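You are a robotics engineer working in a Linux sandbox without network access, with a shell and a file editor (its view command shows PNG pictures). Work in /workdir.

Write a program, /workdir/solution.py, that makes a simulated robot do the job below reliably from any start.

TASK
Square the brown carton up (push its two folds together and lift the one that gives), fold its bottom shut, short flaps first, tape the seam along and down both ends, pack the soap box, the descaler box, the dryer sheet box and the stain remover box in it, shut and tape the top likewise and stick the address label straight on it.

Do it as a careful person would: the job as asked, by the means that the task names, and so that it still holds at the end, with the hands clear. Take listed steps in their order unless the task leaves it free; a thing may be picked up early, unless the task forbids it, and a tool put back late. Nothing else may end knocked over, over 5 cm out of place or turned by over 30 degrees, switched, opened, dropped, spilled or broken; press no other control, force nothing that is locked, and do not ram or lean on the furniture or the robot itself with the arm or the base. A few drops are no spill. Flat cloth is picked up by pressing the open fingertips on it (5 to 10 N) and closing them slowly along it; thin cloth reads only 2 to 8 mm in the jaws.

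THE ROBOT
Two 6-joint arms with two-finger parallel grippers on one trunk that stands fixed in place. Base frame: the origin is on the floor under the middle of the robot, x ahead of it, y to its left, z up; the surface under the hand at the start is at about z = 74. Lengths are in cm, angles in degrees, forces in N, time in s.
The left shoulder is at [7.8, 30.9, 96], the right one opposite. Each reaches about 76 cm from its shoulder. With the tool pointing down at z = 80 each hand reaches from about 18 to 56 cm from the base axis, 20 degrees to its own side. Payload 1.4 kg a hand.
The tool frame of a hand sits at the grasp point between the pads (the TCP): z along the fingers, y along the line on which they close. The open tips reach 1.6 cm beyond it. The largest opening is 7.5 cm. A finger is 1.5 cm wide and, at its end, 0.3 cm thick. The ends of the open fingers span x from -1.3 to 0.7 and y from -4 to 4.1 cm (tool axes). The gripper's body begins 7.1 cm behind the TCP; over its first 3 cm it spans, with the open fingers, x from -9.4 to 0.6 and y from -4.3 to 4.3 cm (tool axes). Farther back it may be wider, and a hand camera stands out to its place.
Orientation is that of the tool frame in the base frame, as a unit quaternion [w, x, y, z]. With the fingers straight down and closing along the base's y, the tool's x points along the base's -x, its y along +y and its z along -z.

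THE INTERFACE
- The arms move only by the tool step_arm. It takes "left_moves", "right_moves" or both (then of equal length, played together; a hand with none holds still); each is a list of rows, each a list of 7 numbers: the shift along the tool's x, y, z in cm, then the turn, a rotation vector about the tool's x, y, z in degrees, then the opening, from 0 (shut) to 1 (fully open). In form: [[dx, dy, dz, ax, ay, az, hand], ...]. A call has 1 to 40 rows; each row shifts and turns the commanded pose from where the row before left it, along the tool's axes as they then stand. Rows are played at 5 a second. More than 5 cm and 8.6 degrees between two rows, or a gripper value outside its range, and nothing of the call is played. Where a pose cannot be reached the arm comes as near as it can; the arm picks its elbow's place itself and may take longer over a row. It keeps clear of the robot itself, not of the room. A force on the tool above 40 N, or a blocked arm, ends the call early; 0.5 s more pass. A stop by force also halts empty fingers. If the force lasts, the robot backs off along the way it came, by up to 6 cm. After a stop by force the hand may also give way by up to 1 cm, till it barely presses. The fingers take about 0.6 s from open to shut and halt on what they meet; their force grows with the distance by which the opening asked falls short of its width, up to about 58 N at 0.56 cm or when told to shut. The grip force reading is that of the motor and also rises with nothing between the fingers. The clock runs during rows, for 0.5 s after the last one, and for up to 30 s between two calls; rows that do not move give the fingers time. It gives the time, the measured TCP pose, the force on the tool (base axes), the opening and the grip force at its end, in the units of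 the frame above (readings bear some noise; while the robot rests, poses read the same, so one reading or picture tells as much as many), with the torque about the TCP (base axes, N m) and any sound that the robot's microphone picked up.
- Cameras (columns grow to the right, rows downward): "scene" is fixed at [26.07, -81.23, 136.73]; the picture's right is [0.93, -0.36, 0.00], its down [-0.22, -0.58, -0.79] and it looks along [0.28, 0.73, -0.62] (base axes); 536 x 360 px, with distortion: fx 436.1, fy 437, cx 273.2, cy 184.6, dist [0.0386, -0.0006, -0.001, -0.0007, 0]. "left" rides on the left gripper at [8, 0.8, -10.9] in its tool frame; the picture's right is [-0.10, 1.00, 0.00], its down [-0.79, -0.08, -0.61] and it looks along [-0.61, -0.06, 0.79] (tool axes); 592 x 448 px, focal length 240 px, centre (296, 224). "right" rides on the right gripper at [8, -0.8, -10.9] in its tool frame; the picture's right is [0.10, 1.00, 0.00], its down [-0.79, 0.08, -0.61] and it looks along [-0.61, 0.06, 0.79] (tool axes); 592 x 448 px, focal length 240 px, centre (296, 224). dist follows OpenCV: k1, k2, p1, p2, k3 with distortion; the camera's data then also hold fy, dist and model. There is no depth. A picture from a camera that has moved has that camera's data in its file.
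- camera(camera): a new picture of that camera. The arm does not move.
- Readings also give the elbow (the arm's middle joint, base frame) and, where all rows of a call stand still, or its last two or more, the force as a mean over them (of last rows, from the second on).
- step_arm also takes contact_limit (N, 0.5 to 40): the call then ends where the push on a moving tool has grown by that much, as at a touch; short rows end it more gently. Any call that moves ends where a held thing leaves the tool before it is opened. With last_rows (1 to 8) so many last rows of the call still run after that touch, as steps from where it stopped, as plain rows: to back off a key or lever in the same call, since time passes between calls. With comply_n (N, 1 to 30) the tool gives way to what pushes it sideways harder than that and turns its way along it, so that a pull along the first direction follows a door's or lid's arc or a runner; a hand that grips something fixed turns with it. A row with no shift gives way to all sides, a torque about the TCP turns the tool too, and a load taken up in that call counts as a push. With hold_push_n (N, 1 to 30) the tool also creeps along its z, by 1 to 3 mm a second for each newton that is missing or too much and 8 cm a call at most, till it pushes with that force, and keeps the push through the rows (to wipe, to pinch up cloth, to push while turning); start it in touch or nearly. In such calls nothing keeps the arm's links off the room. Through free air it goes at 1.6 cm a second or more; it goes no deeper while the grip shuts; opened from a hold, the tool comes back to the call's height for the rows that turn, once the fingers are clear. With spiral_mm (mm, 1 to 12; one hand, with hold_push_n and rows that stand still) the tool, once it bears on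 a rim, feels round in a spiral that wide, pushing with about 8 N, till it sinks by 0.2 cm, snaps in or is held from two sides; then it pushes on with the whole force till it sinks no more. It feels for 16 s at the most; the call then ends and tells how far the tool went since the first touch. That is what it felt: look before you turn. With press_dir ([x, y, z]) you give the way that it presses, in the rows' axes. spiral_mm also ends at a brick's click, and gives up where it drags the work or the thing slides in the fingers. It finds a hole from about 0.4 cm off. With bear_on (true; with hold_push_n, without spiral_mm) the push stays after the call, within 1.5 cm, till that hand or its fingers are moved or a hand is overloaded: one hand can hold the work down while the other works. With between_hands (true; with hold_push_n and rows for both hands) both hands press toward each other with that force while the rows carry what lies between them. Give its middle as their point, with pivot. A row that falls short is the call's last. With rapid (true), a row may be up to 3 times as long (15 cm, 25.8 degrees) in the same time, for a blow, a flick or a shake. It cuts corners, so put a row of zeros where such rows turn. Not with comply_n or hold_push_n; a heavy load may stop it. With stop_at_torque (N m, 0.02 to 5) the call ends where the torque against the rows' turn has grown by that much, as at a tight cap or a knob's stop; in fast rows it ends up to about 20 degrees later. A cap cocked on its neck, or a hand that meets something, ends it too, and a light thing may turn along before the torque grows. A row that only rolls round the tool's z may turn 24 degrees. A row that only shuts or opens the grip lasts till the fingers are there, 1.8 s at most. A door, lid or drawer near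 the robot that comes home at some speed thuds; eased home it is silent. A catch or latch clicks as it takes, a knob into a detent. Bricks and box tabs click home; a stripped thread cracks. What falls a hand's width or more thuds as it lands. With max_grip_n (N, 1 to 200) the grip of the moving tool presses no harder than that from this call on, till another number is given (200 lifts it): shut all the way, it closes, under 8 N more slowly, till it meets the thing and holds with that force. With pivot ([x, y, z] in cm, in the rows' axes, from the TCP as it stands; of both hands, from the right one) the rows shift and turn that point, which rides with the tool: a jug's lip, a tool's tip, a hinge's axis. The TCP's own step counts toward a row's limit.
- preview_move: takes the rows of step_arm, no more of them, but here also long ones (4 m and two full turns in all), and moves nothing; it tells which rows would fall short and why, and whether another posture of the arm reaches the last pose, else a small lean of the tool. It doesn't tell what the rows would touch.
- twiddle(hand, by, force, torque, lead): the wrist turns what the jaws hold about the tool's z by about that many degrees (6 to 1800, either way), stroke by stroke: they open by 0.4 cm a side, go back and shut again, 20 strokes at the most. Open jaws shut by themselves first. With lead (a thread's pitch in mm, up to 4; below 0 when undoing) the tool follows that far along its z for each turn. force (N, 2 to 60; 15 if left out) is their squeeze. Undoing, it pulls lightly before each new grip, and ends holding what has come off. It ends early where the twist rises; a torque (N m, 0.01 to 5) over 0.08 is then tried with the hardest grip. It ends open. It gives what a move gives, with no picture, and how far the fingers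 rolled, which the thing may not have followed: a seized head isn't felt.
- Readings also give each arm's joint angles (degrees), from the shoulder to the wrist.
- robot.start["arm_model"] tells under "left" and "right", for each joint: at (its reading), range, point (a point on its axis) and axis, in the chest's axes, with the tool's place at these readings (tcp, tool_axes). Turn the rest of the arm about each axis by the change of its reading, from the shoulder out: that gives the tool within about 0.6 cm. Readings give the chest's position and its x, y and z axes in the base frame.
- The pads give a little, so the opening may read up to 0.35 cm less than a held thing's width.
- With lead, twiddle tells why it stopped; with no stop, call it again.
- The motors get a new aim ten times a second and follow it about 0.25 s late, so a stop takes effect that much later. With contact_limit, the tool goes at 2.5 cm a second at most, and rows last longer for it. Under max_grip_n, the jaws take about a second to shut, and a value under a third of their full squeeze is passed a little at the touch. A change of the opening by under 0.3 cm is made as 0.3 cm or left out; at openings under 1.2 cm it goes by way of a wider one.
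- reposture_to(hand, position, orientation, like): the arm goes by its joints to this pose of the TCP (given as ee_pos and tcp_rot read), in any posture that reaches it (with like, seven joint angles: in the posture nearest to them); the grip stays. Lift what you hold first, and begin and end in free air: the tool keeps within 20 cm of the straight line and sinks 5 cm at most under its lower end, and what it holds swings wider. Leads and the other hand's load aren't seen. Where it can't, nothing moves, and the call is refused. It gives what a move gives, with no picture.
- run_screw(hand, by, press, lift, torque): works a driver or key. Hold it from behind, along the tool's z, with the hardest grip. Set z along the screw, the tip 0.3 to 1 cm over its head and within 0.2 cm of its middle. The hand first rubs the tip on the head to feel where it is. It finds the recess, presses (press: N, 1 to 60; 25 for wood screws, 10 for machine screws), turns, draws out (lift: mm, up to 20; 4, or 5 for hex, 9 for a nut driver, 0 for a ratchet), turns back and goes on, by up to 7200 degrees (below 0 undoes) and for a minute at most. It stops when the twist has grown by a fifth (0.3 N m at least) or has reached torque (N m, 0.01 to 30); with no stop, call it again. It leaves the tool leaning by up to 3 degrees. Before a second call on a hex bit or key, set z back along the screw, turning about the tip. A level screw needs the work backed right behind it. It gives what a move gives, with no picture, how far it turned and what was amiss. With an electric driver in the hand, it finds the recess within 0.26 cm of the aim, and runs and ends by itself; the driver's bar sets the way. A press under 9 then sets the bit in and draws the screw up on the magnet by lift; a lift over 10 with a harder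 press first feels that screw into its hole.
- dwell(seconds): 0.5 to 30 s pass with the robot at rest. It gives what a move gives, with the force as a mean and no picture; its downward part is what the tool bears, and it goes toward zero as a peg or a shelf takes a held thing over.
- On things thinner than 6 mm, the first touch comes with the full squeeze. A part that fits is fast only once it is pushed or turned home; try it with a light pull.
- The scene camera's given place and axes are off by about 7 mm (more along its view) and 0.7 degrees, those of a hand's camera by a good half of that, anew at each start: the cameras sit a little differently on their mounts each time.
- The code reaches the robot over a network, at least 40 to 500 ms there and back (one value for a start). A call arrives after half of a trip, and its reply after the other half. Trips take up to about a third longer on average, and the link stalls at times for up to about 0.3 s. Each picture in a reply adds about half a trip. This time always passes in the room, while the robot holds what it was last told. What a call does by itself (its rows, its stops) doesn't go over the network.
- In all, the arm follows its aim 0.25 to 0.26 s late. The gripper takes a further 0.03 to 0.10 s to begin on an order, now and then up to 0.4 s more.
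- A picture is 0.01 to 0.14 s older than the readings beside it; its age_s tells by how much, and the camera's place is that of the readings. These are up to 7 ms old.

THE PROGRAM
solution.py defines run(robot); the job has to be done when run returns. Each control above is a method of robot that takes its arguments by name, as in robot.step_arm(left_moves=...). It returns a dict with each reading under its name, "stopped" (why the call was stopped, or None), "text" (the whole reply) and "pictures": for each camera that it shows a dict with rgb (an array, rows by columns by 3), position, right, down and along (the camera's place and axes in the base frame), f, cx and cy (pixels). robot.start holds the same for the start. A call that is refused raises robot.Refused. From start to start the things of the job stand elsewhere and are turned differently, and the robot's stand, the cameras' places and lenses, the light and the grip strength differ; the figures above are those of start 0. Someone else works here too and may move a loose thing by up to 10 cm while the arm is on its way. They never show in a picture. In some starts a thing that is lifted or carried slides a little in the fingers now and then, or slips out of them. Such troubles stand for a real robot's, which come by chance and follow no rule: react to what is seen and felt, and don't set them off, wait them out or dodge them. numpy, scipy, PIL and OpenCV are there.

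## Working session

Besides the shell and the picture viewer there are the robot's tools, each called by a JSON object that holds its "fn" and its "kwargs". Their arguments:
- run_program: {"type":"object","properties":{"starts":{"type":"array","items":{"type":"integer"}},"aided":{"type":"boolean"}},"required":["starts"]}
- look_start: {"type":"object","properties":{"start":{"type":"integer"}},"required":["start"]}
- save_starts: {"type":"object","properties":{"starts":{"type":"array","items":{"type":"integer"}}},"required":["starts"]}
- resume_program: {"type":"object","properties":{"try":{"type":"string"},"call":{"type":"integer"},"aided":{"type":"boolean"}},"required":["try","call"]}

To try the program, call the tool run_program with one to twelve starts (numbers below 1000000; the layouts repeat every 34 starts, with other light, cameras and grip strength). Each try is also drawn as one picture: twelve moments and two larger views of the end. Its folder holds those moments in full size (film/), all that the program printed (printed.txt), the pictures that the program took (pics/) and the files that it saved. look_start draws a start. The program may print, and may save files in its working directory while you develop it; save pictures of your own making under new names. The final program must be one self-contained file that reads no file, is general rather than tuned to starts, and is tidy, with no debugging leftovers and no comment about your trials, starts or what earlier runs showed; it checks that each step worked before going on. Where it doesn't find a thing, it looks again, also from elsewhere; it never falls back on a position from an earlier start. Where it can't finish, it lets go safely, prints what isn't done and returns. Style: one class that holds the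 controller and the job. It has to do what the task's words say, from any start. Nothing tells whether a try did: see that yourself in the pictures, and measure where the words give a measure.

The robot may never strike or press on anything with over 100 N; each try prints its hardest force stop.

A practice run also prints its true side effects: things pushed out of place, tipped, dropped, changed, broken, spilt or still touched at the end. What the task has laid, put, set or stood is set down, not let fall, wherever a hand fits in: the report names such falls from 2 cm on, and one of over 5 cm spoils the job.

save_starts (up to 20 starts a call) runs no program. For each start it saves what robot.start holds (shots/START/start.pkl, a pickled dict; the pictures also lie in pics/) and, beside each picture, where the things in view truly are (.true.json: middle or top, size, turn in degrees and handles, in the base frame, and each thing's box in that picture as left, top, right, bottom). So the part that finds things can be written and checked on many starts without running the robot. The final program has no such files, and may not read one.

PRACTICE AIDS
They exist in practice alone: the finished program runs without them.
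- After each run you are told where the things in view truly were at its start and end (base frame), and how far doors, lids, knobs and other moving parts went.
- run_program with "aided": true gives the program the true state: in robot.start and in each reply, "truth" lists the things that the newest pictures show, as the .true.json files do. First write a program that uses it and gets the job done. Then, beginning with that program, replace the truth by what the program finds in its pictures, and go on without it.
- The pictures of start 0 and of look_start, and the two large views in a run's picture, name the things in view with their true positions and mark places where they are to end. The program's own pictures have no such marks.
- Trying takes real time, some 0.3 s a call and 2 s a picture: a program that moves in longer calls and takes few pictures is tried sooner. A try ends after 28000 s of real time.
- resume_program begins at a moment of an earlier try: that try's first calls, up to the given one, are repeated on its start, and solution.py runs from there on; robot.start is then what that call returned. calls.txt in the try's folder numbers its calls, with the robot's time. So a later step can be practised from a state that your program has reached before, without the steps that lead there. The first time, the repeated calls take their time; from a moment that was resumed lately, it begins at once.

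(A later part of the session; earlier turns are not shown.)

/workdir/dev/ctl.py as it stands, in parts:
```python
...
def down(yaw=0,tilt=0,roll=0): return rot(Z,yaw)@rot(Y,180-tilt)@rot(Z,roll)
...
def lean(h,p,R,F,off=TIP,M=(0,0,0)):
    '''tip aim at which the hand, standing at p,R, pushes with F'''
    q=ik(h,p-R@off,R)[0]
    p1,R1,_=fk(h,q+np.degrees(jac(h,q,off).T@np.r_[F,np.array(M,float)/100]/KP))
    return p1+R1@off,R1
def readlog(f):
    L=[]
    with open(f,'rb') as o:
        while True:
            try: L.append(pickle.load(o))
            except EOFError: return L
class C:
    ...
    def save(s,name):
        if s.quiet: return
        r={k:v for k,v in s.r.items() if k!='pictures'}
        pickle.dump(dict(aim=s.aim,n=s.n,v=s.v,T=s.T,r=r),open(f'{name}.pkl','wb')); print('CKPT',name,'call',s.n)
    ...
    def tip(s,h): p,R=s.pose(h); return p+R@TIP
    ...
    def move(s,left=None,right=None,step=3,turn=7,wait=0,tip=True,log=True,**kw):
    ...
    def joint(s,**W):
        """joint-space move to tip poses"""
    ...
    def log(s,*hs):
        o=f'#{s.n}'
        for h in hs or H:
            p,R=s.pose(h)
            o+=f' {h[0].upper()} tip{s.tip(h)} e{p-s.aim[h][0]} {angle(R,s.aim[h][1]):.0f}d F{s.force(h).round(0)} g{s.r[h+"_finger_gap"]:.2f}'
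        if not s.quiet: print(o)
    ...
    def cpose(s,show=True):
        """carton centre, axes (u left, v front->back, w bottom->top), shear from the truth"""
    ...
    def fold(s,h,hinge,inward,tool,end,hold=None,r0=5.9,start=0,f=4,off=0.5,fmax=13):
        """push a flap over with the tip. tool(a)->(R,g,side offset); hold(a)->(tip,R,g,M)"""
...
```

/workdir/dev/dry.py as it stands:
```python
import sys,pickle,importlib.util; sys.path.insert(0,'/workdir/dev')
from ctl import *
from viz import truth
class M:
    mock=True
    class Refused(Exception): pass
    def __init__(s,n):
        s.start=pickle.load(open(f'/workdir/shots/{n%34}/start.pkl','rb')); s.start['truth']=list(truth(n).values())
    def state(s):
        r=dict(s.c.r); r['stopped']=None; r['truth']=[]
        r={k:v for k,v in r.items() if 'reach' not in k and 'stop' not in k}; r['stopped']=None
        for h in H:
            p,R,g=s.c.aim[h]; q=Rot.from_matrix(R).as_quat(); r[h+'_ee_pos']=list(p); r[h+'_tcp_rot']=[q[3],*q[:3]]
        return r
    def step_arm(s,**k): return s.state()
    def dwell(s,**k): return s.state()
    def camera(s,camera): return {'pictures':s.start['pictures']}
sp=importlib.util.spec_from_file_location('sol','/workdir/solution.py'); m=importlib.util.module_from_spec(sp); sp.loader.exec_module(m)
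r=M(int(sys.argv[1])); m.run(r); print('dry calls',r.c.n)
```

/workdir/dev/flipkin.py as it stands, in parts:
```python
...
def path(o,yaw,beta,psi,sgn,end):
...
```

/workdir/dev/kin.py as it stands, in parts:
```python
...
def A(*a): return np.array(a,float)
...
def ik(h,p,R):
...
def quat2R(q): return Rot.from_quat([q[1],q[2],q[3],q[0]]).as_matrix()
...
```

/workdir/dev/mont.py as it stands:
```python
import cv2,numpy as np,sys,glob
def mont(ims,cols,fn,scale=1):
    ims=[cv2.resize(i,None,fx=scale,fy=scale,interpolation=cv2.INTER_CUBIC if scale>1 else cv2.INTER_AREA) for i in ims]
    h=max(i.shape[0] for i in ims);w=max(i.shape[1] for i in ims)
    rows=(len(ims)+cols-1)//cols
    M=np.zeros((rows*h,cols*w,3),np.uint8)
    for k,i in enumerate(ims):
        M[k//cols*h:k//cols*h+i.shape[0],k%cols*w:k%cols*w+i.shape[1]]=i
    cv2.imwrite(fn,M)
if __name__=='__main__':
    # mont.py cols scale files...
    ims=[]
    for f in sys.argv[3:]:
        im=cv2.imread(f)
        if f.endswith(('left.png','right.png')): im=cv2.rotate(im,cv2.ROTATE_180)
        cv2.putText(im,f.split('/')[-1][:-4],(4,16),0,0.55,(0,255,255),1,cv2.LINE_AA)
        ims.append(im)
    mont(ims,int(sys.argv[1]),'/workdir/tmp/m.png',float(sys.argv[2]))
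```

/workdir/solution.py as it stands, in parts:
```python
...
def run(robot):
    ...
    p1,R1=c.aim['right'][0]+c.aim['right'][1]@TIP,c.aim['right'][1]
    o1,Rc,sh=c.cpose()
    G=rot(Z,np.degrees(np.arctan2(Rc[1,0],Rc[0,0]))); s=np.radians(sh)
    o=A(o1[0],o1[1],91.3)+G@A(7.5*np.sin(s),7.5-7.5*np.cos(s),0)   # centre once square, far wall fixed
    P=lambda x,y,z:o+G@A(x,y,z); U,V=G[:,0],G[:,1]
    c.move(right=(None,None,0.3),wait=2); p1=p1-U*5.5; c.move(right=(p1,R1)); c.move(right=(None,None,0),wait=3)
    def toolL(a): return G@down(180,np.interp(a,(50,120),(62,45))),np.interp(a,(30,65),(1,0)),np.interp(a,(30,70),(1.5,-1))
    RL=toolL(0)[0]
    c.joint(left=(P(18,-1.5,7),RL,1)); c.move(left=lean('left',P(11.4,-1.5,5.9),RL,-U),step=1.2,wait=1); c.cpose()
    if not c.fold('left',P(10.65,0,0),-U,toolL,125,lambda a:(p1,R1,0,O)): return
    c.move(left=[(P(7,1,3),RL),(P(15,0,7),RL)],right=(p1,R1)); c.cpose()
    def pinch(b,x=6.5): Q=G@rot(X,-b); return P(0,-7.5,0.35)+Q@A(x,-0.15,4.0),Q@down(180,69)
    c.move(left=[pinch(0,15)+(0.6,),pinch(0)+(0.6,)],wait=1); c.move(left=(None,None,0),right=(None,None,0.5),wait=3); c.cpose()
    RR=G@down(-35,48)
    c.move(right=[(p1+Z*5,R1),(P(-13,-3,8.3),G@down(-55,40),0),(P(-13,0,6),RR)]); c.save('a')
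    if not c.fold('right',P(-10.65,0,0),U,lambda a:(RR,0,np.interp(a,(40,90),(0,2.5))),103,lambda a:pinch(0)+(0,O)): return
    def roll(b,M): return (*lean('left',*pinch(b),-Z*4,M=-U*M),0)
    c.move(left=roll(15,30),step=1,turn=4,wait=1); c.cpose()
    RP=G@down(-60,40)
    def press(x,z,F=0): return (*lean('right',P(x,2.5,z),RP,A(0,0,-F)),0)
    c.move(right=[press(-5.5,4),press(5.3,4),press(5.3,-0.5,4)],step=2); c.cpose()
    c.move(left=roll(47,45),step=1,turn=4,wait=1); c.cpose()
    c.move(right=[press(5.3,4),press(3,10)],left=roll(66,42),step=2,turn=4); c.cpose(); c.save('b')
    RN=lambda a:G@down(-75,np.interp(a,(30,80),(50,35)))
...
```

```bash
cd /workdir; cat dev/ctl.py; cat dev/kin.py; cat dev/fast.py
```

```text
import sys,os,pickle,json; sys.path.insert(0,'/workdir/dev')
from kin import *
import cv2
np.set_printoptions(precision=1,suppress=True,linewidth=200)
H=('left','right')
TIP=A(-0.3,0,1.6)
def down(yaw=0,tilt=0,roll=0): return rot(Z,yaw)@rot(Y,180-tilt)@rot(Z,roll)
def slerp(R0,R1,t): return R0@Rot.from_rotvec(Rot.from_matrix(R0.T@R1).as_rotvec()*t).as_matrix()
def angle(R0,R1): return np.degrees(Rot.from_matrix(R0.T@R1).magnitude())
KP=A(80,80,80,10,10,10)
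def jac(h,q,off=TIP):
    p,R,_=fk(h,q); p=p+R@off; J=np.zeros((6,6))
    for i in range(6):
        d=np.zeros(6); d[i]=1e-3
        p1,R1,_=fk(h,q+d); J[:3,i]=(p1+R1@off-p)/np.radians(1e-3)/100
        J[3:,i]=Rot.from_matrix(R1@R.T).as_rotvec()/np.radians(1e-3)
    return J
def lean(h,p,R,F,off=TIP,M=(0,0,0)):
    '''tip aim at which the hand, standing at p,R, pushes with F'''
    q=ik(h,p-R@off,R)[0]
    p1,R1,_=fk(h,q+np.degrees(jac(h,q,off).T@np.r_[F,np.array(M,float)/100]/KP))
    return p1+R1@off,R1
def readlog(f):
    L=[]
    with open(f,'rb') as o:
        while True:
            try: L.append(pickle.load(o))
            except EOFError: return L
class C:
    def __init__(s,robot,load=None):
        s.robot=robot; s.r=robot.start; s.n=0; s.T={}; s.v={}; s.quiet=False
        s.aim={h:(*s.pose(h),1.0) for h in H}
        s.note(s.r)
        if type(robot).__name__=='M': robot.c=s; s.quiet=True
        if load:
            d=pickle.load(open(load,'rb')); s.aim=d['aim']; s.n=d['n']; s.v=d['v']; s.T=d['T']
            if 'left_ee_pos' not in s.r or s.quiet: s.r=d['r']; s.T={**s.T,**d['T']} if s.quiet else s.T
    def save(s,name):
        if s.quiet: return
        r={k:v for k,v in s.r.items() if k!='pictures'}
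        pickle.dump(dict(aim=s.aim,n=s.n,v=s.v,T=s.T,r=r),open(f'{name}.pkl','wb')); print('CKPT',name,'call',s.n)
    def note(s,r):
        for t in r.get('truth',[]): s.T[t['name']]=dict(t,n=s.n)
    def call(s,f,**kw):
        r=getattr(s.robot,f)(**kw); s.n+=1; s.note(r)
        if 'left_ee_pos' in r:
            s.r=r
            if not s.quiet:
              with open('log.pkl','ab') as o: pickle.dump((s.n,dict(s.aim),{k:v for k,v in r.items() if k!='pictures'}),o)
        return r
    def pose(s,h): return A(*s.r[h+'_ee_pos']),quat2R(s.r[h+'_tcp_rot'])
    def tip(s,h): p,R=s.pose(h); return p+R@TIP
    def force(s,h): return A(*s.r[h+'_force'])
    def sync(s,h): s.aim[h]=(*s.pose(h),s.aim[h][2])
    def play(s,P,**kw):
        """P: hand -> list of (p,R,g), one a row"""
        n=len(next(iter(P.values())))
        for h in P:
            m=min(ik(h,p,R)[1] for p,R,g in P[h])
            if m<1: print('  !!',s.n+1,h,'margin %.1f'%m,min((ik(h,p,R) for p,R,g in P[h]),key=lambda a:a[1])[0])
            if m<-15 and not s.quiet: raise RuntimeError('unreachable')
            g=min(trunk_gap(h,p,R) for p,R,_ in P[h]); g2=min(table_gap(h,p,R) for p,R,_ in P[h])
            if min(g,g2)<0.5: print('  !!',s.n+1,h,'trunk %.1f table %.1f'%(g,g2))
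        g=min(arm_gap(*[P[h][k] if h in P else s.aim[h] for h in H]) for k in range(n))
        if g<1: print('  !!',s.n+1,'arms %.1f'%g)
        for i in range(0,n,40):
            args={}
            for h in P:
                seq=[s.aim[h]]+P[h][i:i+40]
                args[h+'_moves']=[[*map(float,a[1].T@(b[0]-a[0])),*map(float,np.degrees(Rot.from_matrix(a[1].T@b[1]).as_rotvec())),float(b[2])] for a,b in zip(seq,seq[1:])]
                s.aim[h]=seq[-1]
            r=s.call('step_arm',**args,**kw)
            extra={k:v for k,v in r.items() if not k.startswith(('left_','right_','chest')) and k not in('t','text','truth','pictures','stopped','arm_model','stops so far') and 'joints allow' not in k}
            if extra: print('  ',str(extra)[:250])
            if r['stopped'] or any('out of reach' in k for k in r):
                print('  STOP',r['stopped'])
                for h in P: s.sync(h)
                return False
        return True
    def move(s,left=None,right=None,step=3,turn=7,wait=0,tip=True,log=True,**kw):
        W={h:(w if isinstance(w,list) else [w]) for h,w in(('left',left),('right',right)) if w is not None}
        off=TIP if tip is True else (A(0,0,0) if tip is False else tip)
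        P={h:[] for h in W}; cur={h:(s.aim[h][0]+s.aim[h][1]@off,*s.aim[h][1:]) for h in W}
        for k in range(max(map(len,W.values()))):
            nxt={}
            for h in W:
                w=tuple(W[h][min(k,len(W[h])-1)])+(None,None)
                nxt[h]=tuple(c if a is None else (np.array(a,float) if j<2 else a) for j,(a,c) in enumerate(zip(w,cur[h])))
            n=int(np.ceil(max(max(np.linalg.norm(nxt[h][0]-cur[h][0])/step,angle(cur[h][1],nxt[h][1])/turn,1) for h in W)-1e-6))
            for h in W:
                for j in range(1,n+1):
                    R=slerp(cur[h][1],nxt[h][1],j/n)
                    P[h].append((cur[h][0]+(nxt[h][0]-cur[h][0])*j/n-R@off,R,cur[h][2]+(nxt[h][2]-cur[h][2])*j/n))
            cur=nxt
        for h in W: P[h]+=[P[h][-1]]*wait
        ok=s.play(P,**kw)
        if log: s.log(*W)
        return ok
    def joint(s,**W):
        """joint-space move to tip poses"""
        Q={}
        for h,w in W.items():
            Q[h]=(ik(h,*s.aim[h][:2])[0],ik(h,np.array(w[0],float)-w[1]@TIP,w[1])[0],w[2] if len(w)>2 else s.aim[h][2])
        n=2
        while True:
            P={h:[(*fk(h,a+(b-a)*j/n)[:2],g) for j in range(n+1)] for h,(a,b,g) in Q.items()}
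            if all(np.linalg.norm(a[0]-b[0])<3.5 and angle(a[1],b[1])<7.5 for h in P for a,b in zip(P[h],P[h][1:])): break
            n+=1
        ok=s.play({h:P[h][1:] for h in P}); s.log(*W); return ok
    def log(s,*hs):
        o=f'#{s.n}'
        for h in hs or H:
            p,R=s.pose(h)
            o+=f' {h[0].upper()} tip{s.tip(h)} e{p-s.aim[h][0]} {angle(R,s.aim[h][1]):.0f}d F{s.force(h).round(0)} g{s.r[h+"_finger_gap"]:.2f}'
        if not s.quiet: print(o)
    def pic(s,c):
        return s.call('camera',camera=c)['pictures'][c]
    def carton(s):
        o=''
        for n,t in sorted(s.T.items()):
            if t['n']==s.n and n.startswith('brown carton'):
                k=''.join(w[0] if w!='bottom' else 'B' for w in n.split()[2:])
                if 'now' in t: o+=f' {k}:{t["now"]:.0f}'
                elif k=='': o+=f' c{t["centre"]} y{t["yaw"]:.0f} t{t["tilt"]}'
                else: o+=f' in{t["top"]} y{t["yaw"]:.0f}'
        if not s.quiet: print('   carton',o)
    def gun(s):
        t=s.T.get('red tape gun',{})
        if not s.quiet: print('   gun',s.n-t.get('n',0),{k:t.get(k) for k in('centre','yaw','tilt','handles','foot_top_z')})
    def cpose(s,show=True):
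        """carton centre, axes (u left, v front->back, w bottom->top), shear from the truth"""
        from scipy.optimize import least_squares
        M={'':(0,-7.6,0),'back wall':(0,7.6,0),'left wall':(10.65,0,0),'right wall':(-10.65,0,0)}
        for e,k in(('bottom',-1),('top',1)):
            M.update({f'front {e} flap':(0,-7.5,5.05*k),f'back {e} flap':(0,7.5,5.05*k),f'left {e} flap':(10.6,0,4.7*k),f'right {e} flap':(-10.6,0,4.7*k)})
        ns=[t['n'] for n,t in s.T.items() if n.startswith('brown carton')]; nn=max(k for k in ns if ns.count(k)>=4)
        a,b=[],[]
        for k,m in M.items():
            t=s.T.get(('brown carton '+k).strip())
            if t and t['n']>=nn: a.append(m); b.append(t['pivot'] if 'flap' in k else t['centre'])
        a,b=np.array(a),np.array(b)
        R0=Rot.align_vectors(b-b.mean(0),a-a.mean(0))[0]
        def res(x):
            q=a.copy(); q[:,0]+=a[:,1]*np.sin(x[6]); q[:,1]*=np.cos(x[6])
            return np.r_[(x[3:6]+Rot.from_rotvec(x[:3]).apply(q)-b).ravel(),x[6]*0.05]
        o=least_squares(res,np.r_[R0.as_rotvec(),b.mean(0),0]); x=o.x; R=Rot.from_rotvec(x[:3]).as_matrix()
        fl=' '.join(''.join(w[0] if w!='bottom' else 'B' for w in n.split()[2:-1])+':%.0f'%t['now'] for n,t in sorted(s.T.items()) if t['n']>=nn and n.endswith('flap') and (abs(t['now'])>2.5))
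        if show and not s.quiet: print(f'  C{x[3:6]} y{np.degrees(np.arctan2(R[1,0],R[0,0])):.0f} uz{np.degrees(np.arcsin(R[2,0])):.0f} w{np.degrees(np.arctan2(R[2,2],np.cross(R[:,0],Z)@R[:,2])):.0f} sh{np.degrees(x[6]):.0f} {fl}')
        return x[3:6],R,np.degrees(x[6])
    def spring(s,h):
        """force of the tip on the world, from joint lag"""
        q=ik(h,*s.pose(h))[0]; d=np.radians(ik(h,*s.aim[h][:2])[0]-q)*KP; J=jac(h,q)[:3]
        W=1/A(1.0,1.5,1.5,0.2,0.1,0.1)
        return np.linalg.lstsq(J.T*W[:,None],d*W,rcond=None)[0]
    def servo(s,W,bias,gain=0.7,**kw):
        """W: hand -> list of (tip,R,g,F[,M]); feed-forward force, carried bias; updates the bias from the last point"""
        a={h:[(lambda l:(l[0]+bias[h],l[1],w[2]))(lean(h,w[0],w[1],w[3],M=w[4] if len(w)>4 else (0,0,0))) for w in W[h]] for h in W}
        ok=s.move(**a,**kw)
        if not s.quiet:
            for h in W: bias[h]=bias[h]+gain*(W[h][-1][0]-s.tip(h))
        return ok
    def fold(s,h,hinge,inward,tool,end,hold=None,r0=5.9,start=0,f=4,off=0.5,fmax=13):
        """push a flap over with the tip. tool(a)->(R,g,side offset); hold(a)->(tip,R,g,M)"""
        o='left' if h=='right' else 'right'; a=start; br=0; bs=0; bo=np.zeros(3); side=np.cross(Z,inward); slow=0
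        rad=lambda a:inward*np.sin(np.radians(a))+Z*np.cos(np.radians(a))
        while a<end-4:
            t=min(end,a+(13 if a<35 else 22)); n=rad((a+t)/2+90) if slow else rad(t+90); R,g,sv=tool(t)
            p=hinge+rad(t)*r0-rad(t+90)*off+side*sv
            l=lean(h,p,R,f*n); W={h:(l[0]+rad(t)*br+side*bs,l[1],g)}
            if hold:
                w=hold(t); F=-f*n*A(1,1,0)
                l=lean(o,w[0],w[1],F-Z*2,M=np.cross(p-w[0],F)+w[3]); W[o]=(l[0]+bo,l[1],w[2])
            if not s.move(**W,step=1.2,turn=5,wait=1,log=False): return False
            if s.quiet: a=t; continue
            eo=(s.tip(o)-w[0])*A(1,1,0) if hold else 0*X; bo-=0.6*eo
            d=s.tip(h)-hinge-eo; r=np.sqrt(max(1,(d@inward)**2+d[2]**2-off*off)); b=np.degrees(np.arctan2(d@inward,d[2])+np.arctan2(off,r))
            lag=np.radians(t-b)*r0; f=float(np.clip(f+2*lag,0,fmax)); br=float(np.clip(br+0.6*(r0-r),-1.5,1.5)); bs+=0.5*(sv-d@side)
            print(f'#{s.n} t{t:.0f} a{b:.0f} r{r:.1f} eo{np.linalg.norm(eo):.1f} f{f:.1f}',end=''); s.cpose()
            slow=slow+1 if b<a+4 else 0; a=max(b,start)
            if slow>=6: print('  stuck'); return False
        return True
import numpy as np
from scipy.spatial.transform import Rotation as Rot
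def A(*a): return np.array(a,float)
def unit(v): v=np.asarray(v,float); return v/np.linalg.norm(v)
def rot(axis,deg): return Rot.from_rotvec(unit(axis)*np.radians(deg)).as_matrix()
X,Y,Z=np.eye(3)
SIDE={'left':1,'right':-1}
LO=A(-148,-88,2,-88,-88,-118); HI=A(148,118,175,88,88,118)
def fk(h,q):
    """q: yaw(left-handed free), shoulder, elbow, pitch, swing, roll (own convention)"""
    q=np.radians(q)
    Rz=rot(Z,np.degrees(q[0]))
    r=2+26.4*np.sin(q[1]); z=96+26.4*np.cos(q[1]); el=A(r,0,z)
    a=q[1]+q[2]
    r+=24.5*np.sin(a)-6*np.cos(a); z+=24.5*np.cos(a)+6*np.sin(a); j4=A(r,0,z)
    a+=q[3]
    r+=7.4*np.sin(a); z+=7.4*np.cos(a)
    R=rot(Y,np.degrees(a))@rot(X,np.degrees(q[4]))@rot(Z,np.degrees(q[5]))
    w=A(r,0,z)
    b=A(6,30*SIDE[h],0)
    return b+Rz@(w+R@A(4.4,0,16.62)),Rz@R,[b+Rz@v for v in (el,j4,w)]
def ik(h,p,R):
    w=p-R@A(4.4,0,16.62)-A(6,30*SIDE[h],96)
    q0=np.degrees(np.arctan2(w[1],w[0]))
    M=rot(Z,-q0)@R
    a=np.arctan2(M[0,2],M[2,2])
    if a<-np.pi/2: a+=2*np.pi
    q4=-np.degrees(np.arcsin(np.clip(M[1,2],-1,1)))
    q5=np.degrees(np.arctan2(M[1,0],M[1,1]))
    r=np.hypot(w[0],w[1])-2-7.4*np.sin(a); z=w[2]-7.4*np.cos(a)
    d=np.hypot(r,z); L1=26.4; L2=np.hypot(24.5,6)
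    c=(d*d-L1*L1-L2*L2)/(2*L1*L2)
    over=max(0,d-(L1+L2))
    e=np.arccos(np.clip(c,-1,1))
    q1=np.arctan2(r,z)-np.arctan2(L2*np.sin(e),L1+L2*np.cos(e))
    q2=e+np.arctan2(6,24.5)
    q=A(q0,np.degrees(q1),np.degrees(q2),np.degrees(a-q1-q2),q4,q5)
    lo=LO.copy(); lo[2]=25
    m=min((q-lo).min(),(HI-q).min())-over*5
    return q,m
HULL=A((-0.3,0,1,1),(-2.3,0,-3.5,2.5),(-2,2.5,-8.5,2.3),(-2,-2.5,-8.5,2.3),(-7,2.5,-8.5,2.3),(-7,-2.5,-8.5,2.3),(-4.4,0,-12,3.5),(8,0,-11.5,2.7),(2.5,0,-12.5,2),(-4.4,0,-16.6,4))
def spheres(h,p,R):
    q=ik(h,p,R)[0]; el,j4,w=fk(h,q)[2]
    return np.vstack([p+HULL[:,:3]@R.T,j4,(j4*2+el)/3]),np.r_[HULL[:,3],4,3]
def trunk_gap(h,p,R):
    S,r=spheres(h,p,R)
    return (np.hypot(np.maximum(S[:,0]-15.3,0),np.maximum(np.abs(S[:,2]-88.3)-1,0))-r).min()
def table_gap(h,p,R):
    S,r=spheres(h,p,R); return (S[2:,2]-r[2:]-74).min()
def arm_gap(l,r):
    a,ra=spheres('left',*l[:2]); b,rb=spheres('right',*r[:2])
    return (np.linalg.norm(a[:,None]-b[None],axis=2)-ra[:,None]-rb[None]).min()
def quat2R(q): return Rot.from_quat([q[1],q[2],q[3],q[0]]).as_matrix()
def frame(z,x):
    z=unit(z); x=unit(np.asarray(x,float)-z*np.dot(x,z)); return np.column_stack([x,np.cross(z,x),z])
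if __name__=='__main__':
    import pickle
    for s in [0,5,18]:
        d=pickle.load(open(f'/workdir/shots/{s}/start.pkl','rb'))
        for h in SIDE:
            p=A(*d[h+'_ee_pos']);R=quat2R(d[h+'_tcp_rot'])
            q,m=ik(h,p,R); print(h,q.round(1),d[h+'_joint angles'],(fk(h,q)[0]-p).round(2))
import numpy as np, math
from kin import A,SIDE,X,Y,Z
def rot(ax,deg):
    c,s=math.cos(math.radians(deg)),math.sin(math.radians(deg)); x,y,z=ax/np.linalg.norm(ax); C=1-c
    return np.array([[c+x*x*C,x*y*C-z*s,x*z*C+y*s],[y*x*C+z*s,c+y*y*C,y*z*C-x*s],[z*x*C-y*s,z*y*C+x*s,c+z*z*C]])
def down(yaw=0,tilt=0,roll=0): return rot(Z,yaw)@rot(Y,180-tilt)@rot(Z,roll)
LO=A(-148,-88,25,-88,-88,-118); HI=A(148,118,175,88,88,118)
L1=26.4; L2=math.hypot(24.5,6)
HULL=A((-0.3,0,1,1),(-2.3,0,-3.5,2.5),(-2,2.5,-8.5,2.3),(-2,-2.5,-8.5,2.3),(-7,2.5,-8.5,2.3),(-7,-2.5,-8.5,2.3),(-4.4,0,-12,3.5),(8,0,-11.5,2.7),(2.5,0,-12.5,2),(-4.4,0,-16.6,4))
RAD=np.r_[HULL[:,3],4,4,3.3,3.3,3.5,4.5,4,4]
def arm(h,p,R):
    '''margin, q, spheres'''
    b=A(6,30*SIDE[h],96); w=p-R@A(4.4,0,16.62)-b
    q0=math.atan2(w[1],w[0]); c,s=math.cos(q0),math.sin(q0)
    M=np.array([[c,s,0],[-s,c,0],[0,0,1]])@R
    a=math.atan2(M[0,2],M[2,2])
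    if a<-math.pi/2: a+=2*math.pi
    q4=-math.asin(max(-1,min(1,M[1,2]))); q5=math.atan2(M[1,0],M[1,1])
    r=math.hypot(w[0],w[1])-2-7.4*math.sin(a); z=w[2]-7.4*math.cos(a); d=math.hypot(r,z)
    e=math.acos(max(-1,min(1,(d*d-L1*L1-L2*L2)/(2*L1*L2))))
    q1=math.atan2(r,z)-math.atan2(L2*math.sin(e),L1+L2*math.cos(e)); q2=e+math.atan2(6,24.5)
    q=np.degrees([q0,q1,q2,a-q1-q2,q4,q5]); m=min((q-LO).min(),(HI-q).min())-5*max(0,d-L1-L2)
    el=A(L1*math.sin(q1),L1*math.cos(q1)); j4=A(r,z); fa=A(math.sin(q1+q2),math.cos(q1+q2))
    pts=np.array([j4+3.7*A(math.sin(a),math.cos(a)),j4,j4-7*fa,j4-14*fa,j4-21*fa,el,el*0.7,el*0.4])
    S=np.column_stack([(pts[:,0]+2)*c,(pts[:,0]+2)*s,pts[:,1]])+b
    return m,q,np.vstack([p+HULL[:,:3]@R.T,S])
def gap(a,ra,b,rb): return (np.linalg.norm(a[:,None]-b[None],axis=2)-ra[:,None]-rb[None]).min()
def trunk(S,r): return (np.hypot(np.maximum(S[:,0]-15.3,0),np.maximum(np.abs(S[:,2]-88.3)-1,0))-r).min()
def gunR(yaw,lean):
    u=rot(Z,yaw)@X; s,c=math.sin(math.radians(lean)),math.cos(math.radians(lean)); xg=-(u*s+Z*c); yg=-(u*c-Z*s)
    return np.column_stack([xg,yg,np.cross(xg,yg)])
GUN=A((-5,0,0,2),(-1,0,0,2),(6,0,0,2),(13.2,2.55,0,5.8),(19,-1,0,3),(23.5,-3.3,0,2.5))
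TIP=A(-0.3,0,1.6)
```

{"fn": "resume_program", "kwargs": {"try": "038_start3", "call": 62, "aided": true}}

```text
start 3: the program ran to its end; ended at 178 s after 28 calls; force stops 0; side effects: parcel back bottom is still touched; picture: runs/040_start3/film.png
truly, at the start (base frame, cm): brown carton middle [42.4, -1.5, 74.2], turned -90.0 degrees; soap box middle [29.6, 16.2, 75.6], turned 169.0 degrees; brown carton inside top [37.9, -1.5, 81.8], turned -90.0 degrees; descaler box middle [44.7, 35.2, 76.1], turned 68.0 degrees; dryer sheet box middle [46.5, 22.9, 75.8], turned 116.0 degrees; stain remover box middle [57.9, 13.4, 75.8], turned -13.0 degrees; address label middle [56.9, 25.5, 81.5], turned -90.0 degrees; brown carton back bottom flap middle [33.5, -16.5, 75.1], turned to 0.0 degrees (shut 90.0, open 0.0); brown carton front bottom flap middle [33.5, -1.5, 74.2], turned to 0.0 degrees (shut 90.0, open 0.0); brown carton left bottom flap middle [33.9, 1.5, 74.8], turned to 0.0 degrees (shut 90.0, open 0.0); brown carton right bottom flap middle [33.9, -19.5, 74.4], turned to -0.0 degrees (shut 90.0, open 0.0); brown carton back wall middle [42.4, -16.5, 75.1], turned to 178.0 degrees (shut 90.0, open 0.0); brown carton left wall middle [42.4, 1.5, 74.8], turned to 2.0 degrees (shut 90.0, open 0.0); brown carton right wall middle [42.4, -19.5, 74.4], turned to 2.0 degrees (shut 90.0, open 0.0); brown carton back top flap middle [51.3, -16.5, 75.1], turned to 0.0 degrees (shut 90.0, open 0.0); brown carton front top flap middle [51.3, -1.5, 74.2], turned to 0.0 degrees (shut 90.0, open 0.0)
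truly, at the end (base frame, cm): brown carton middle [28.1, -13.4, 86.5], turned -122.0 degrees; soap box middle [29.4, 17.0, 75.6], turned 176.0 degrees; brown carton inside top [34.5, -17.5, 91.0], turned -122.0 degrees; descaler box middle [44.7, 35.2, 76.1], turned 68.0 degrees; dryer sheet box middle [46.5, 22.9, 75.8], turned 116.0 degrees; stain remover box middle [58.2, 14.2, 75.8], turned -23.0 degrees; address label middle [56.9, 25.5, 81.5], turned -90.0 degrees; brown carton back bottom flap middle [40.7, -20.4, 95.3], turned to 14.3 degrees (shut 90.0, open 0.0); brown carton left bottom flap middle [40.5, -8.1, 95.0], turned to -0.0 degrees (shut 90.0, open 0.0); brown carton right bottom flap middle [29.0, -26.2, 95.0], turned to -0.0 degrees (shut 90.0, open 0.0); brown carton left wall middle [40.5, -8.1, 86.5], turned to 93.2 degrees (shut 90.0, open 0.0); brown carton back wall middle [41.5, -20.9, 86.6], turned to 86.8 degrees (shut 90.0, open 0.0); brown carton front bottom flap middle [28.0, -13.4, 95.4], turned to 0.3 degrees (shut 90.0, open 0.0); brown carton right wall middle [29.1, -26.2, 86.5], turned to 93.2 degrees (shut 90.0, open 0.0); brown carton left top flap middle [40.5, -8.2, 78.0], turned to 0.9 degrees (shut 90.0, open 0.0); brown carton back top flap middle [42.1, -21.3, 77.7], turned to -10.1 degrees (shut 90.0, open 0.0)
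truly, parts that move: brown carton back bottom flap turns from 90 (shut) to 0 (open) degrees: 0 at the start, -2.1 to 14.4 on the way, 14.3 at the end; brown carton front bottom flap turns from 90 (shut) to 0 (open) degrees: 0 at the start, 0 to 0.3 on the way, 0.3 at the end; brown carton left bottom flap turns from 90 (shut) to 0 (open) degrees: 0 at the start, 0 to 11.8 on the way, -0 at the end; brown carton right bottom flap turns from 90 (shut) to 0 (open) degrees: -0 at the start, -0 to -0 on the way, -0 at the end; brown carton back wall turns from 90 (shut) to 0 (open) degrees: 178 at the start, 45 to 178 on the way, 86.8 at the end; brown carton left wall turns from 90 (shut) to 0 (open) degrees: 2 at the start, 2 to 135 on the way, 93.2 at the end; brown carton right wall turns from 90 (shut) to 0 (open) degrees: 2 at the start, 2 to 135 on the way, 93.2 at the end; brown carton back top flap turns from 90 (shut) to 0 (open) degrees: 0 at the start, -10.2 to 1.1 on the way, -10.1 at the end

#64 R tip[ 47.7 -21.2  94.8] e[ 0.2  0.3 -0.3] 0d F[-1.  1.  0.] g2.30
#65 R tip[ 47.5 -21.2  94.8] e[ 0.1  0.3 -0.3] 0d F[1. 0. 1.] g0.29
#66 L tip[41.9  2.4 98.4] e[0.  0.4 0.1] 0d F[-0.  1.  0.] g7.50
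#67 L tip[41.7 -4.2 97.6] e[0.1 0.6 0.1] 0d F[-1.  1. -0.] g7.50
  C[ 39.8 -15.3  86.7] y90 uz0 w-90 sh-6 
#68 t13 a17 r6.4 eo0.6 f3.1  C[ 39.7 -16.   86.7] y90 uz0 w-90 sh1 lB:11
#69 t30 a22 r4.4 eo0.3 f4.8  C[ 39.8 -17.2  86.6] y89 uz0 w-90 sh2 lB:10
#70 t35 a28 r4.4 eo0.3 f6.3  C[ 40.  -17.7  86.6] y89 uz0 w-90 sh7 lB:12
#71 t41 a40 r3.9 eo0.3 f6.4  C[ 39.9 -18.5  86.6] y87 uz0 w-90 sh14 lB:12
#72 t62 a88 r5.2 eo0.2 f1.2  C[ 40.7 -20.   86.6] y89 uz0 w-90 sh29 
#73 t110 a96 r6.2 eo0.7 f4.0  C[ 42.1 -22.3  86.6] y89 uz0 w-90 sh44 
#74 t118 a122 r5.3 eo0.9 f3.2  C[ 42.3 -22.4  86.6] y89 uz0 w-90 sh43 
#75 L tip[40.5 -0.9 97.9] e[ 0.2 -0.  -0.4] 1d F[-2.  1. -2.] g0.00 R tip[ 47.6 -21.9  94.9] e[ 0.2 -0.4 -0.2] 1d F[ 0. -0.  0.] g0.29
  C[ 40.1 -17.9  86.7] y89 uz0 w-89 sh7 
#76 L tip[49.  -7.6 95.5] e[ 1.1  2.  -0.1] 3d F[-4.  8. -0.] g4.54
#77 L tip[48.  -9.3 95.9] e[0.2 0.2 0.3] 0d F[-1.  1.  0.] g0.00 R tip[ 47.5 -21.8  94.9] e[ 0.1 -0.3 -0.2] 1d F[ 0. -0.  0.] g3.79
  C[ 40.1 -19.4  86.6] y88 uz0 w-90 sh-0 
  !! 78 right margin -2.0 [  8.2  33.8  51.4  90.  -20.2 -81.9]
   {'right hand out of reach, approached as far as the arm can': 'row 2 (row 2: joint 4 at its end (1 is at the shoulder); short by 0.5 cm and 0.0 degrees)'}
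  STOP None
#78 R tip[ 47.3 -21.6  99.7] e[0. 0. 0.] 0d F[-2. -0. -2.] g3.79
CKPT a call 78
#79 t13 a22 r8.3 eo0.5 f2.2  C[ 36.1 -18.8  87.3] y58 uz4 w-90 sh5 bB:4
#80 t35 a28 r8.2 eo0.2 f3.5  C[ 36.5 -18.2  86.8] y57 uz1 w-90 sh5 bB:6
#81 t41 a33 r8.2 eo0.1 f5.3  C[ 36.  -18.   86.6] y57 uz0 w-90 sh3 bB:7 bt:-3
#82 t46 a36 r8.4 eo0.3 f7.4  C[ 35.8 -17.8  86.6] y57 uz0 w-90 sh3 bB:9 bt:-5
#83 t58 a39 r8.6 eo0.4 f11.2  C[ 35.6 -17.7  86.6] y57 uz0 w-90 sh3 bB:12 bt:-7
#84 t61 a44 r8.8 eo0.6 f13.0  C[ 35.1 -17.3  86.5] y58 uz0 w-90 sh3 bB:12 bt:-9
#85 t66 a43 r8.1 eo0.2 f13.0  C[ 35.1 -17.3  86.5] y57 uz0 w-90 sh3 bB:13 bt:-9
#86 t65 a45 r8.5 eo0.4 f13.0  C[ 35.  -17.3  86.5] y57 uz0 w-90 sh3 bB:14 bt:-10
#87 t67 a44 r8.3 eo0.3 f13.0  C[ 34.9 -17.3  86.5] y58 uz0 w-90 sh3 bB:14 bt:-10
#88 t66 a44 r8.3 eo0.1 f13.0  C[ 34.9 -17.2  86.5] y58 uz0 w-90 sh3 bB:14 bt:-10
#89 t66 a44 r8.4 eo0.1 f13.0  C[ 34.8 -17.2  86.5] y58 uz0 w-90 sh3 bB:14 bt:-10
#90 t66 a43 r8.4 eo0.1 f13.0  C[ 34.8 -17.2  86.5] y58 uz0 w-90 sh3 bB:14 bt:-10
  stuck
```

```bash
cd /workdir
python - <<'E'
import re
s=open('dev/ctl.py').read()
i=s.index('    def fold(')
s=s[:i]+'''    def fold(s,h,hinge,inward,tool,end,hold=None,r0=5.9,start=0,f=2.5,off=0.5,fmax=13):
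        """push a flap over with the tip. tool(a)->(R,g,side offset); hold(a)->(tip,R,g,M)"""
        o='left' if h=='right' else 'right'; a=start; br=0; bs=0; bo=np.zeros(3); side=np.cross(Z,inward); slow=0
        rad=lambda a:inward*np.sin(np.radians(a))+Z*np.cos(np.radians(a))
        while a<end-4:
            t=min(end,a+(10 if a<30 else 18)); n=rad((a+t)/2+90); R,g,sv=tool(t)
            p=hinge+rad(t)*r0-rad(t+90)*off+side*sv
            l=lean(h,p,R,f*n); W={h:(l[0]+rad(t)*br+side*bs,l[1],g)}
            if hold:
                w=hold(t); F=-f*n*A(1,1,0)
                l=lean(o,w[0],w[1],F-Z*2,M=np.cross(p-w[0],F)+w[3]); W[o]=(l[0]+bo,l[1],w[2])
            if not s.move(**W,step=1.2,turn=5,wait=1,log=False): return False
            if s.quiet: a=t; continue
            eo=(s.tip(o)-w[0])*A(1,1,0) if hold else 0*X; bo-=0.6*eo
            d=s.tip(h)-hinge-eo; r=np.sqrt(max(1,(d@inward)**2+d[2]**2-off*off)); b=np.degrees(np.arctan2(d@inward,d[2])+np.arctan2(off,r))
            lag=np.radians(t-b)*r0; f=float(np.clip(f+2*lag,0,fmax)); br=float(np.clip(br+0.6*(r0-r),-1.5,1.5)); bs+=0.5*(sv-d@side)
            print(f'#{s.n} t{t:.0f} a{b:.0f} r{r:.1f} s{d@side:.1f} eo{np.linalg.norm(eo):.1f} f{f:.1f}',end=''); s.cpose()
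            slow=slow+1 if b<a+3 else 0; a=max(b,start)
            if slow>=6: print('  stuck'); return False
        return True
'''
open('dev/ctl.py','w').write(s)
s=open('solution.py').read()
s=s.replace("def toolL(a): return G@down(180,np.interp(a,(50,120),(62,45))),np.interp(a,(30,65),(1,0)),np.interp(a,(30,70),(1.5,-1))",
 "def toolL(a): return G@down(200,np.interp(a,(50,120),(52,45))),0,np.interp(a,(45,85),(5.3,0))")
s=s.replace("c.joint(left=(P(18,-1.5,7),RL,1)); c.move(left=lean('left',P(11.4,-1.5,5.9),RL,-U),step=1.2,wait=1); c.cpose()","c.joint(left=(P(18,-4,7),RL,0)); c.move(left=lean('left',P(11.8,-5.3,5.9),RL,-U),step=1.2,wait=1); c.cpose()")
s=s.replace("c.move(right=[(p1+Z*5,R1),(P(-13,-3,8.3),G@down(-55,40),0),(P(-13,0,6),RR)]); c.save('a')","c.move(right=[(p1-U*8,R1),(P(-14,-5.3,6),RR,0),(P(-11.8,-5.3,5.9),RR)]); c.cpose(); c.save('a')")
s=s.replace("lambda a:(RR,0,np.interp(a,(40,90),(0,2.5)))","lambda a:(RR,0,np.interp(a,(40,90),(-5.3,2)))")
s=s.replace("RR=G@down(-35,48)","RR=G@down(-35,50)")
open('solution.py','w').write(s)
E
python dev/dry.py 3
```

```text
dry calls 102
```

{"fn": "resume_program", "kwargs": {"try": "038_start3", "call": 62, "aided": true}}

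```text
start 3: the program ran to its end; ended at 158 s after 15 calls; force stops 0; side effects: parcel left bottom is still touched; parcel back bottom is still touched; picture: runs/041_start3/film.png
truly, at the start (base frame, cm): brown carton middle [42.4, -1.5, 74.2], turned -90.0 degrees; soap box middle [29.6, 16.2, 75.6], turned 169.0 degrees; brown carton inside top [37.9, -1.5, 81.8], turned -90.0 degrees; descaler box middle [44.7, 35.2, 76.1], turned 68.0 degrees; dryer sheet box middle [46.5, 22.9, 75.8], turned 116.0 degrees; stain remover box middle [57.9, 13.4, 75.8], turned -13.0 degrees; address label middle [56.9, 25.5, 81.5], turned -90.0 degrees; brown carton back bottom flap middle [33.5, -16.5, 75.1], turned to 0.0 degrees (shut 90.0, open 0.0); brown carton front bottom flap middle [33.5, -1.5, 74.2], turned to 0.0 degrees (shut 90.0, open 0.0); brown carton left bottom flap middle [33.9, 1.5, 74.8], turned to 0.0 degrees (shut 90.0, open 0.0); brown carton right bottom flap middle [33.9, -19.5, 74.4], turned to -0.0 degrees (shut 90.0, open 0.0); brown carton back wall middle [42.4, -16.5, 75.1], turned to 178.0 degrees (shut 90.0, open 0.0); brown carton left wall middle [42.4, 1.5, 74.8], turned to 2.0 degrees (shut 90.0, open 0.0); brown carton right wall middle [42.4, -19.5, 74.4], turned to 2.0 degrees (shut 90.0, open 0.0); brown carton back top flap middle [51.3, -16.5, 75.1], turned to 0.0 degrees (shut 90.0, open 0.0); brown carton front top flap middle [51.3, -1.5, 74.2], turned to 0.0 degrees (shut 90.0, open 0.0)
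truly, at the end (base frame, cm): brown carton middle [31.1, -16.3, 86.7], turned -91.0 degrees; soap box middle [29.4, 17.0, 75.6], turned 176.0 degrees; brown carton inside top [38.7, -16.4, 91.1], turned -91.0 degrees; descaler box middle [44.7, 35.2, 76.1], turned 68.0 degrees; dryer sheet box middle [46.5, 22.9, 75.8], turned 116.0 degrees; stain remover box middle [58.2, 14.2, 75.8], turned -23.0 degrees; address label middle [56.9, 25.5, 81.5], turned -90.0 degrees; brown carton back bottom flap middle [46.6, -17.0, 95.5], turned to -3.1 degrees (shut 90.0, open 0.0); brown carton left bottom flap middle [38.8, -8.3, 94.4], turned to 37.0 degrees (shut 90.0, open 0.0); brown carton right bottom flap middle [38.6, -27.3, 95.2], turned to -0.0 degrees (shut 90.0, open 0.0); brown carton back wall middle [46.4, -17.0, 86.7], turned to 92.3 degrees (shut 90.0, open 0.0); brown carton left wall middle [38.9, -6.0, 86.6], turned to 87.7 degrees (shut 90.0, open 0.0); brown carton right wall middle [38.6, -27.3, 86.7], turned to 87.7 degrees (shut 90.0, open 0.0); brown carton front bottom flap middle [31.0, -16.3, 95.5], turned to -0.9 degrees (shut 90.0, open 0.0); brown carton left top flap middle [38.9, -6.1, 78.2], turned to 1.3 degrees (shut 90.0, open 0.0); brown carton back top flap middle [46.5, -17.0, 77.8], turned to -1.2 degrees (shut 90.0, open 0.0)
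truly, parts that move: brown carton back bottom flap turns from 90 (shut) to 0 (open) degrees: 0 at the start, -3.1 to 1.9 on the way, -3.1 at the end; brown carton front bottom flap turns from 90 (shut) to 0 (open) degrees: 0 at the start, -8.4 to 0.3 on the way, -0.9 at the end; brown carton left bottom flap turns from 90 (shut) to 0 (open) degrees: 0 at the start, 0 to 49.5 on the way, 37 at the end; brown carton right bottom flap turns from 90 (shut) to 0 (open) degrees: -0 at the start, -0 to -0 on the way, -0 at the end; brown carton back wall turns from 90 (shut) to 0 (open) degrees: 178 at the start, 92.3 to 178 on the way, 92.3 at the end; brown carton left wall turns from 90 (shut) to 0 (open) degrees: 2 at the start, 2 to 87.7 on the way, 87.7 at the end; brown carton right wall turns from 90 (shut) to 0 (open) degrees: 2 at the start, 2 to 87.7 on the way, 87.7 at the end; brown carton back top flap turns from 90 (shut) to 0 (open) degrees: 0 at the start, -3.3 to 0.1 on the way, -1.2 at the end
  C[ 40.6 -13.4  86.7] y89 uz0 w-90 sh-20 
#63 R tip[ 47.4 -15.9  95. ] e[-0.1  0.1 -0.1] 0d F[ 1. -0.  1.] g2.30
#64 R tip[ 47.7 -21.2  94.7] e[ 0.2  0.3 -0.4] 0d F[2. 1. 1.] g2.30
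#65 R tip[ 47.5 -21.3  94.7] e[ 0.1  0.2 -0.4] 0d F[0. 0. 1.] g0.29
#66 L tip[44.4  2.4 98.5] e[0.1 0.4 0.2] 1d F[-1.  1. -0.] g0.00
#67 L tip[45.4 -4.3 97.7] e[-0.   0.4  0.3] 0d F[-2.  2. -2.] g0.00
  C[ 40.3 -13.4  86.7] y89 uz0 w-90 sh-20 
#68 t10 a11 r6.4 s5.8 eo0.5 f2.3  C[ 40.  -13.6  86.6] y89 uz-0 w-90 sh-19 lB:7
#69 t21 a13 r6.0 s6.0 eo0.3 f3.9  C[ 39.8 -14.   86.6] y89 uz-0 w-90 sh-18 lB:8
#70 t23 a18 r5.9 s5.7 eo0.2 f5.0  C[ 39.8 -14.3  86.6] y90 uz-0 w-90 sh-17 lB:12
#71 t28 a20 r5.9 s5.7 eo0.2 f6.6  C[ 39.8 -14.3  86.6] y90 uz-0 w-90 sh-17 lB:14
#72 t30 a25 r5.9 s5.4 eo0.2 f7.7  C[ 39.7 -14.5  86.6] y90 uz-0 w-90 sh-15 fB:-3 lB:18
#73 t35 a31 r5.9 s5.3 eo0.2 f8.4  C[ 39.6 -14.7  86.6] y90 uz0 w-90 sh-14 fB:-4 lB:25
#74 t49 a40 r5.9 s5.1 eo0.2 f10.3  C[ 39.6 -14.9  86.6] y90 uz0 w-90 sh-13 fB:-7 lB:35
#75 t58 a49 r6.0 s4.9 eo0.2 f12.2  C[ 39.4 -15.3  86.6] y90 uz0 w-90 sh-10 fB:-7 lB:45
#76 t67 a53 r5.9 s4.7 eo0.5 f13.0  C[ 39.  -15.3  86.6] y90 uz0 w-90 sh-10 bt:-3 fB:-8 lB:50
   {'stopped in row 4 (left hand)': 'the arm was blocked; the commanded pose is now the measured one'}
  STOP stopped in row 4 (left hand): the arm was blocked; the commanded pose is now the measured one
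```

```bash
cd /workdir; ls runs/041_start3/film | head -20; python - <<'E'
import sys; sys.path.insert(0,'dev')
from ctl import *
for n,aim,r in readlog('runs/041_start3/log.pkl')[-6:]:
    p,R=A(*r['left_ee_pos']),quat2R(r['left_tcp_rot'])
    print(n,r['left_force'],r['right_force'],r['left_joint angles'],(ik('left',*aim['left'][:2])[0]-ik('left',p,R)[0]).round(1),(aim['left'][0]-p).round(1))
print(r['text'][:600])
E
python dev/mont.py 2 1.5 $(ls runs/041_start3/film/*.png | tail -2)
```

```text
00_129s.png
01_129s.png
02_136s.png
03_136s.png
04_136s.png
05_144s.png
06_144s.png
07_152s.png
08_152s.png
09_152s.png
10_158s.png
11_158s.png
72 [3.1, 5.9, 4.1] [1.5, -6.1, 0.9] [36.9, 25.1, 0.0, 87.2, 19.6, 65.3, -22.6] [-2.3  1.5  0.3 -0.8  4.1 -1. ] [-2.4 -2.3 -1. ]
73 [-0.8, 7.8, 2.5] [-2.6, -4.9, 0.7] [37.5, 25.6, 0.0, 87.3, 18.6, 65.6, -22.2] [-2.3  1.8  0.4  0.   4.2 -1. ] [-2.7 -2.1 -1.5]
74 [2.8, 6.1, 5.2] [-2.9, -4.3, 0.7] [38.8, 26.0, 0.0, 88.4, 16.1, 67.1, -21.4] [-2.6  2.9  0.7  1.8  3.9 -1.4] [-3.5 -1.8 -3.2]
75 [3.9, 5.8, 8.3] [-1.5, -4.6, 2.0] [40.4, 25.9, 0.0, 90.3, 12.9, 70.2, -20.7] [-2.9  2.9  1.8  5.3  4.9 -1.9] [-5.2 -0.9 -4.7]
76 [5.2, 5.2, 9.6] [-4.1, -3.7, 1.4] [42.1, 24.7, 0.0, 93.2, 10.1, 73.8, -20.1] [-3.2  3.5  3.   8.7  6.3 -2.6] [-7.1  0.2 -6.7]
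77 [0.8, 0.8, 0.8] [1.0, -1.9, 1.5] [43.0, 22.7, 0.0, 96.8, 3.8, 79.3, -20.0] [-4.1  4.1  3.4 14.3  9.9 -4. ] [-10.1   0.5  -8.8]
t: 158.4
left_ee_pos: [44.57, -8.21, 96.87]
left_tcp_rot: [0.447, 0.496, 0.724, -0.175]
left_force: [0.8, 0.8, 0.8]
left_moment: [0.02, -0.05, 0.05]
left_finger_gap: 0.0
left_gripper_force: 34.3
left_joint angles: [43.0, 22.7, 0.0, 96.8, 3.8, 79.3, -20.0]
left_elbow: [14.9, 21.7, 120.39]
right_ee_pos: [46.61, -22.87, 96.09]
right_tcp_rot: [-0.102, 0.697, -0.695, -0.14]
right_force: [1.0, -1.9, 1.5]
right_moment: [0.18, -0.07, 0.05]
right_finger_gap: 0.29
right_gripper_force: 30.7
right_joint angles: [7.8, 34.4, 0.0, 62.9, 83.1, 70.1, -82.4]
right_elbow: [22.8, -27.7, 117.79]
left joints allow 
```

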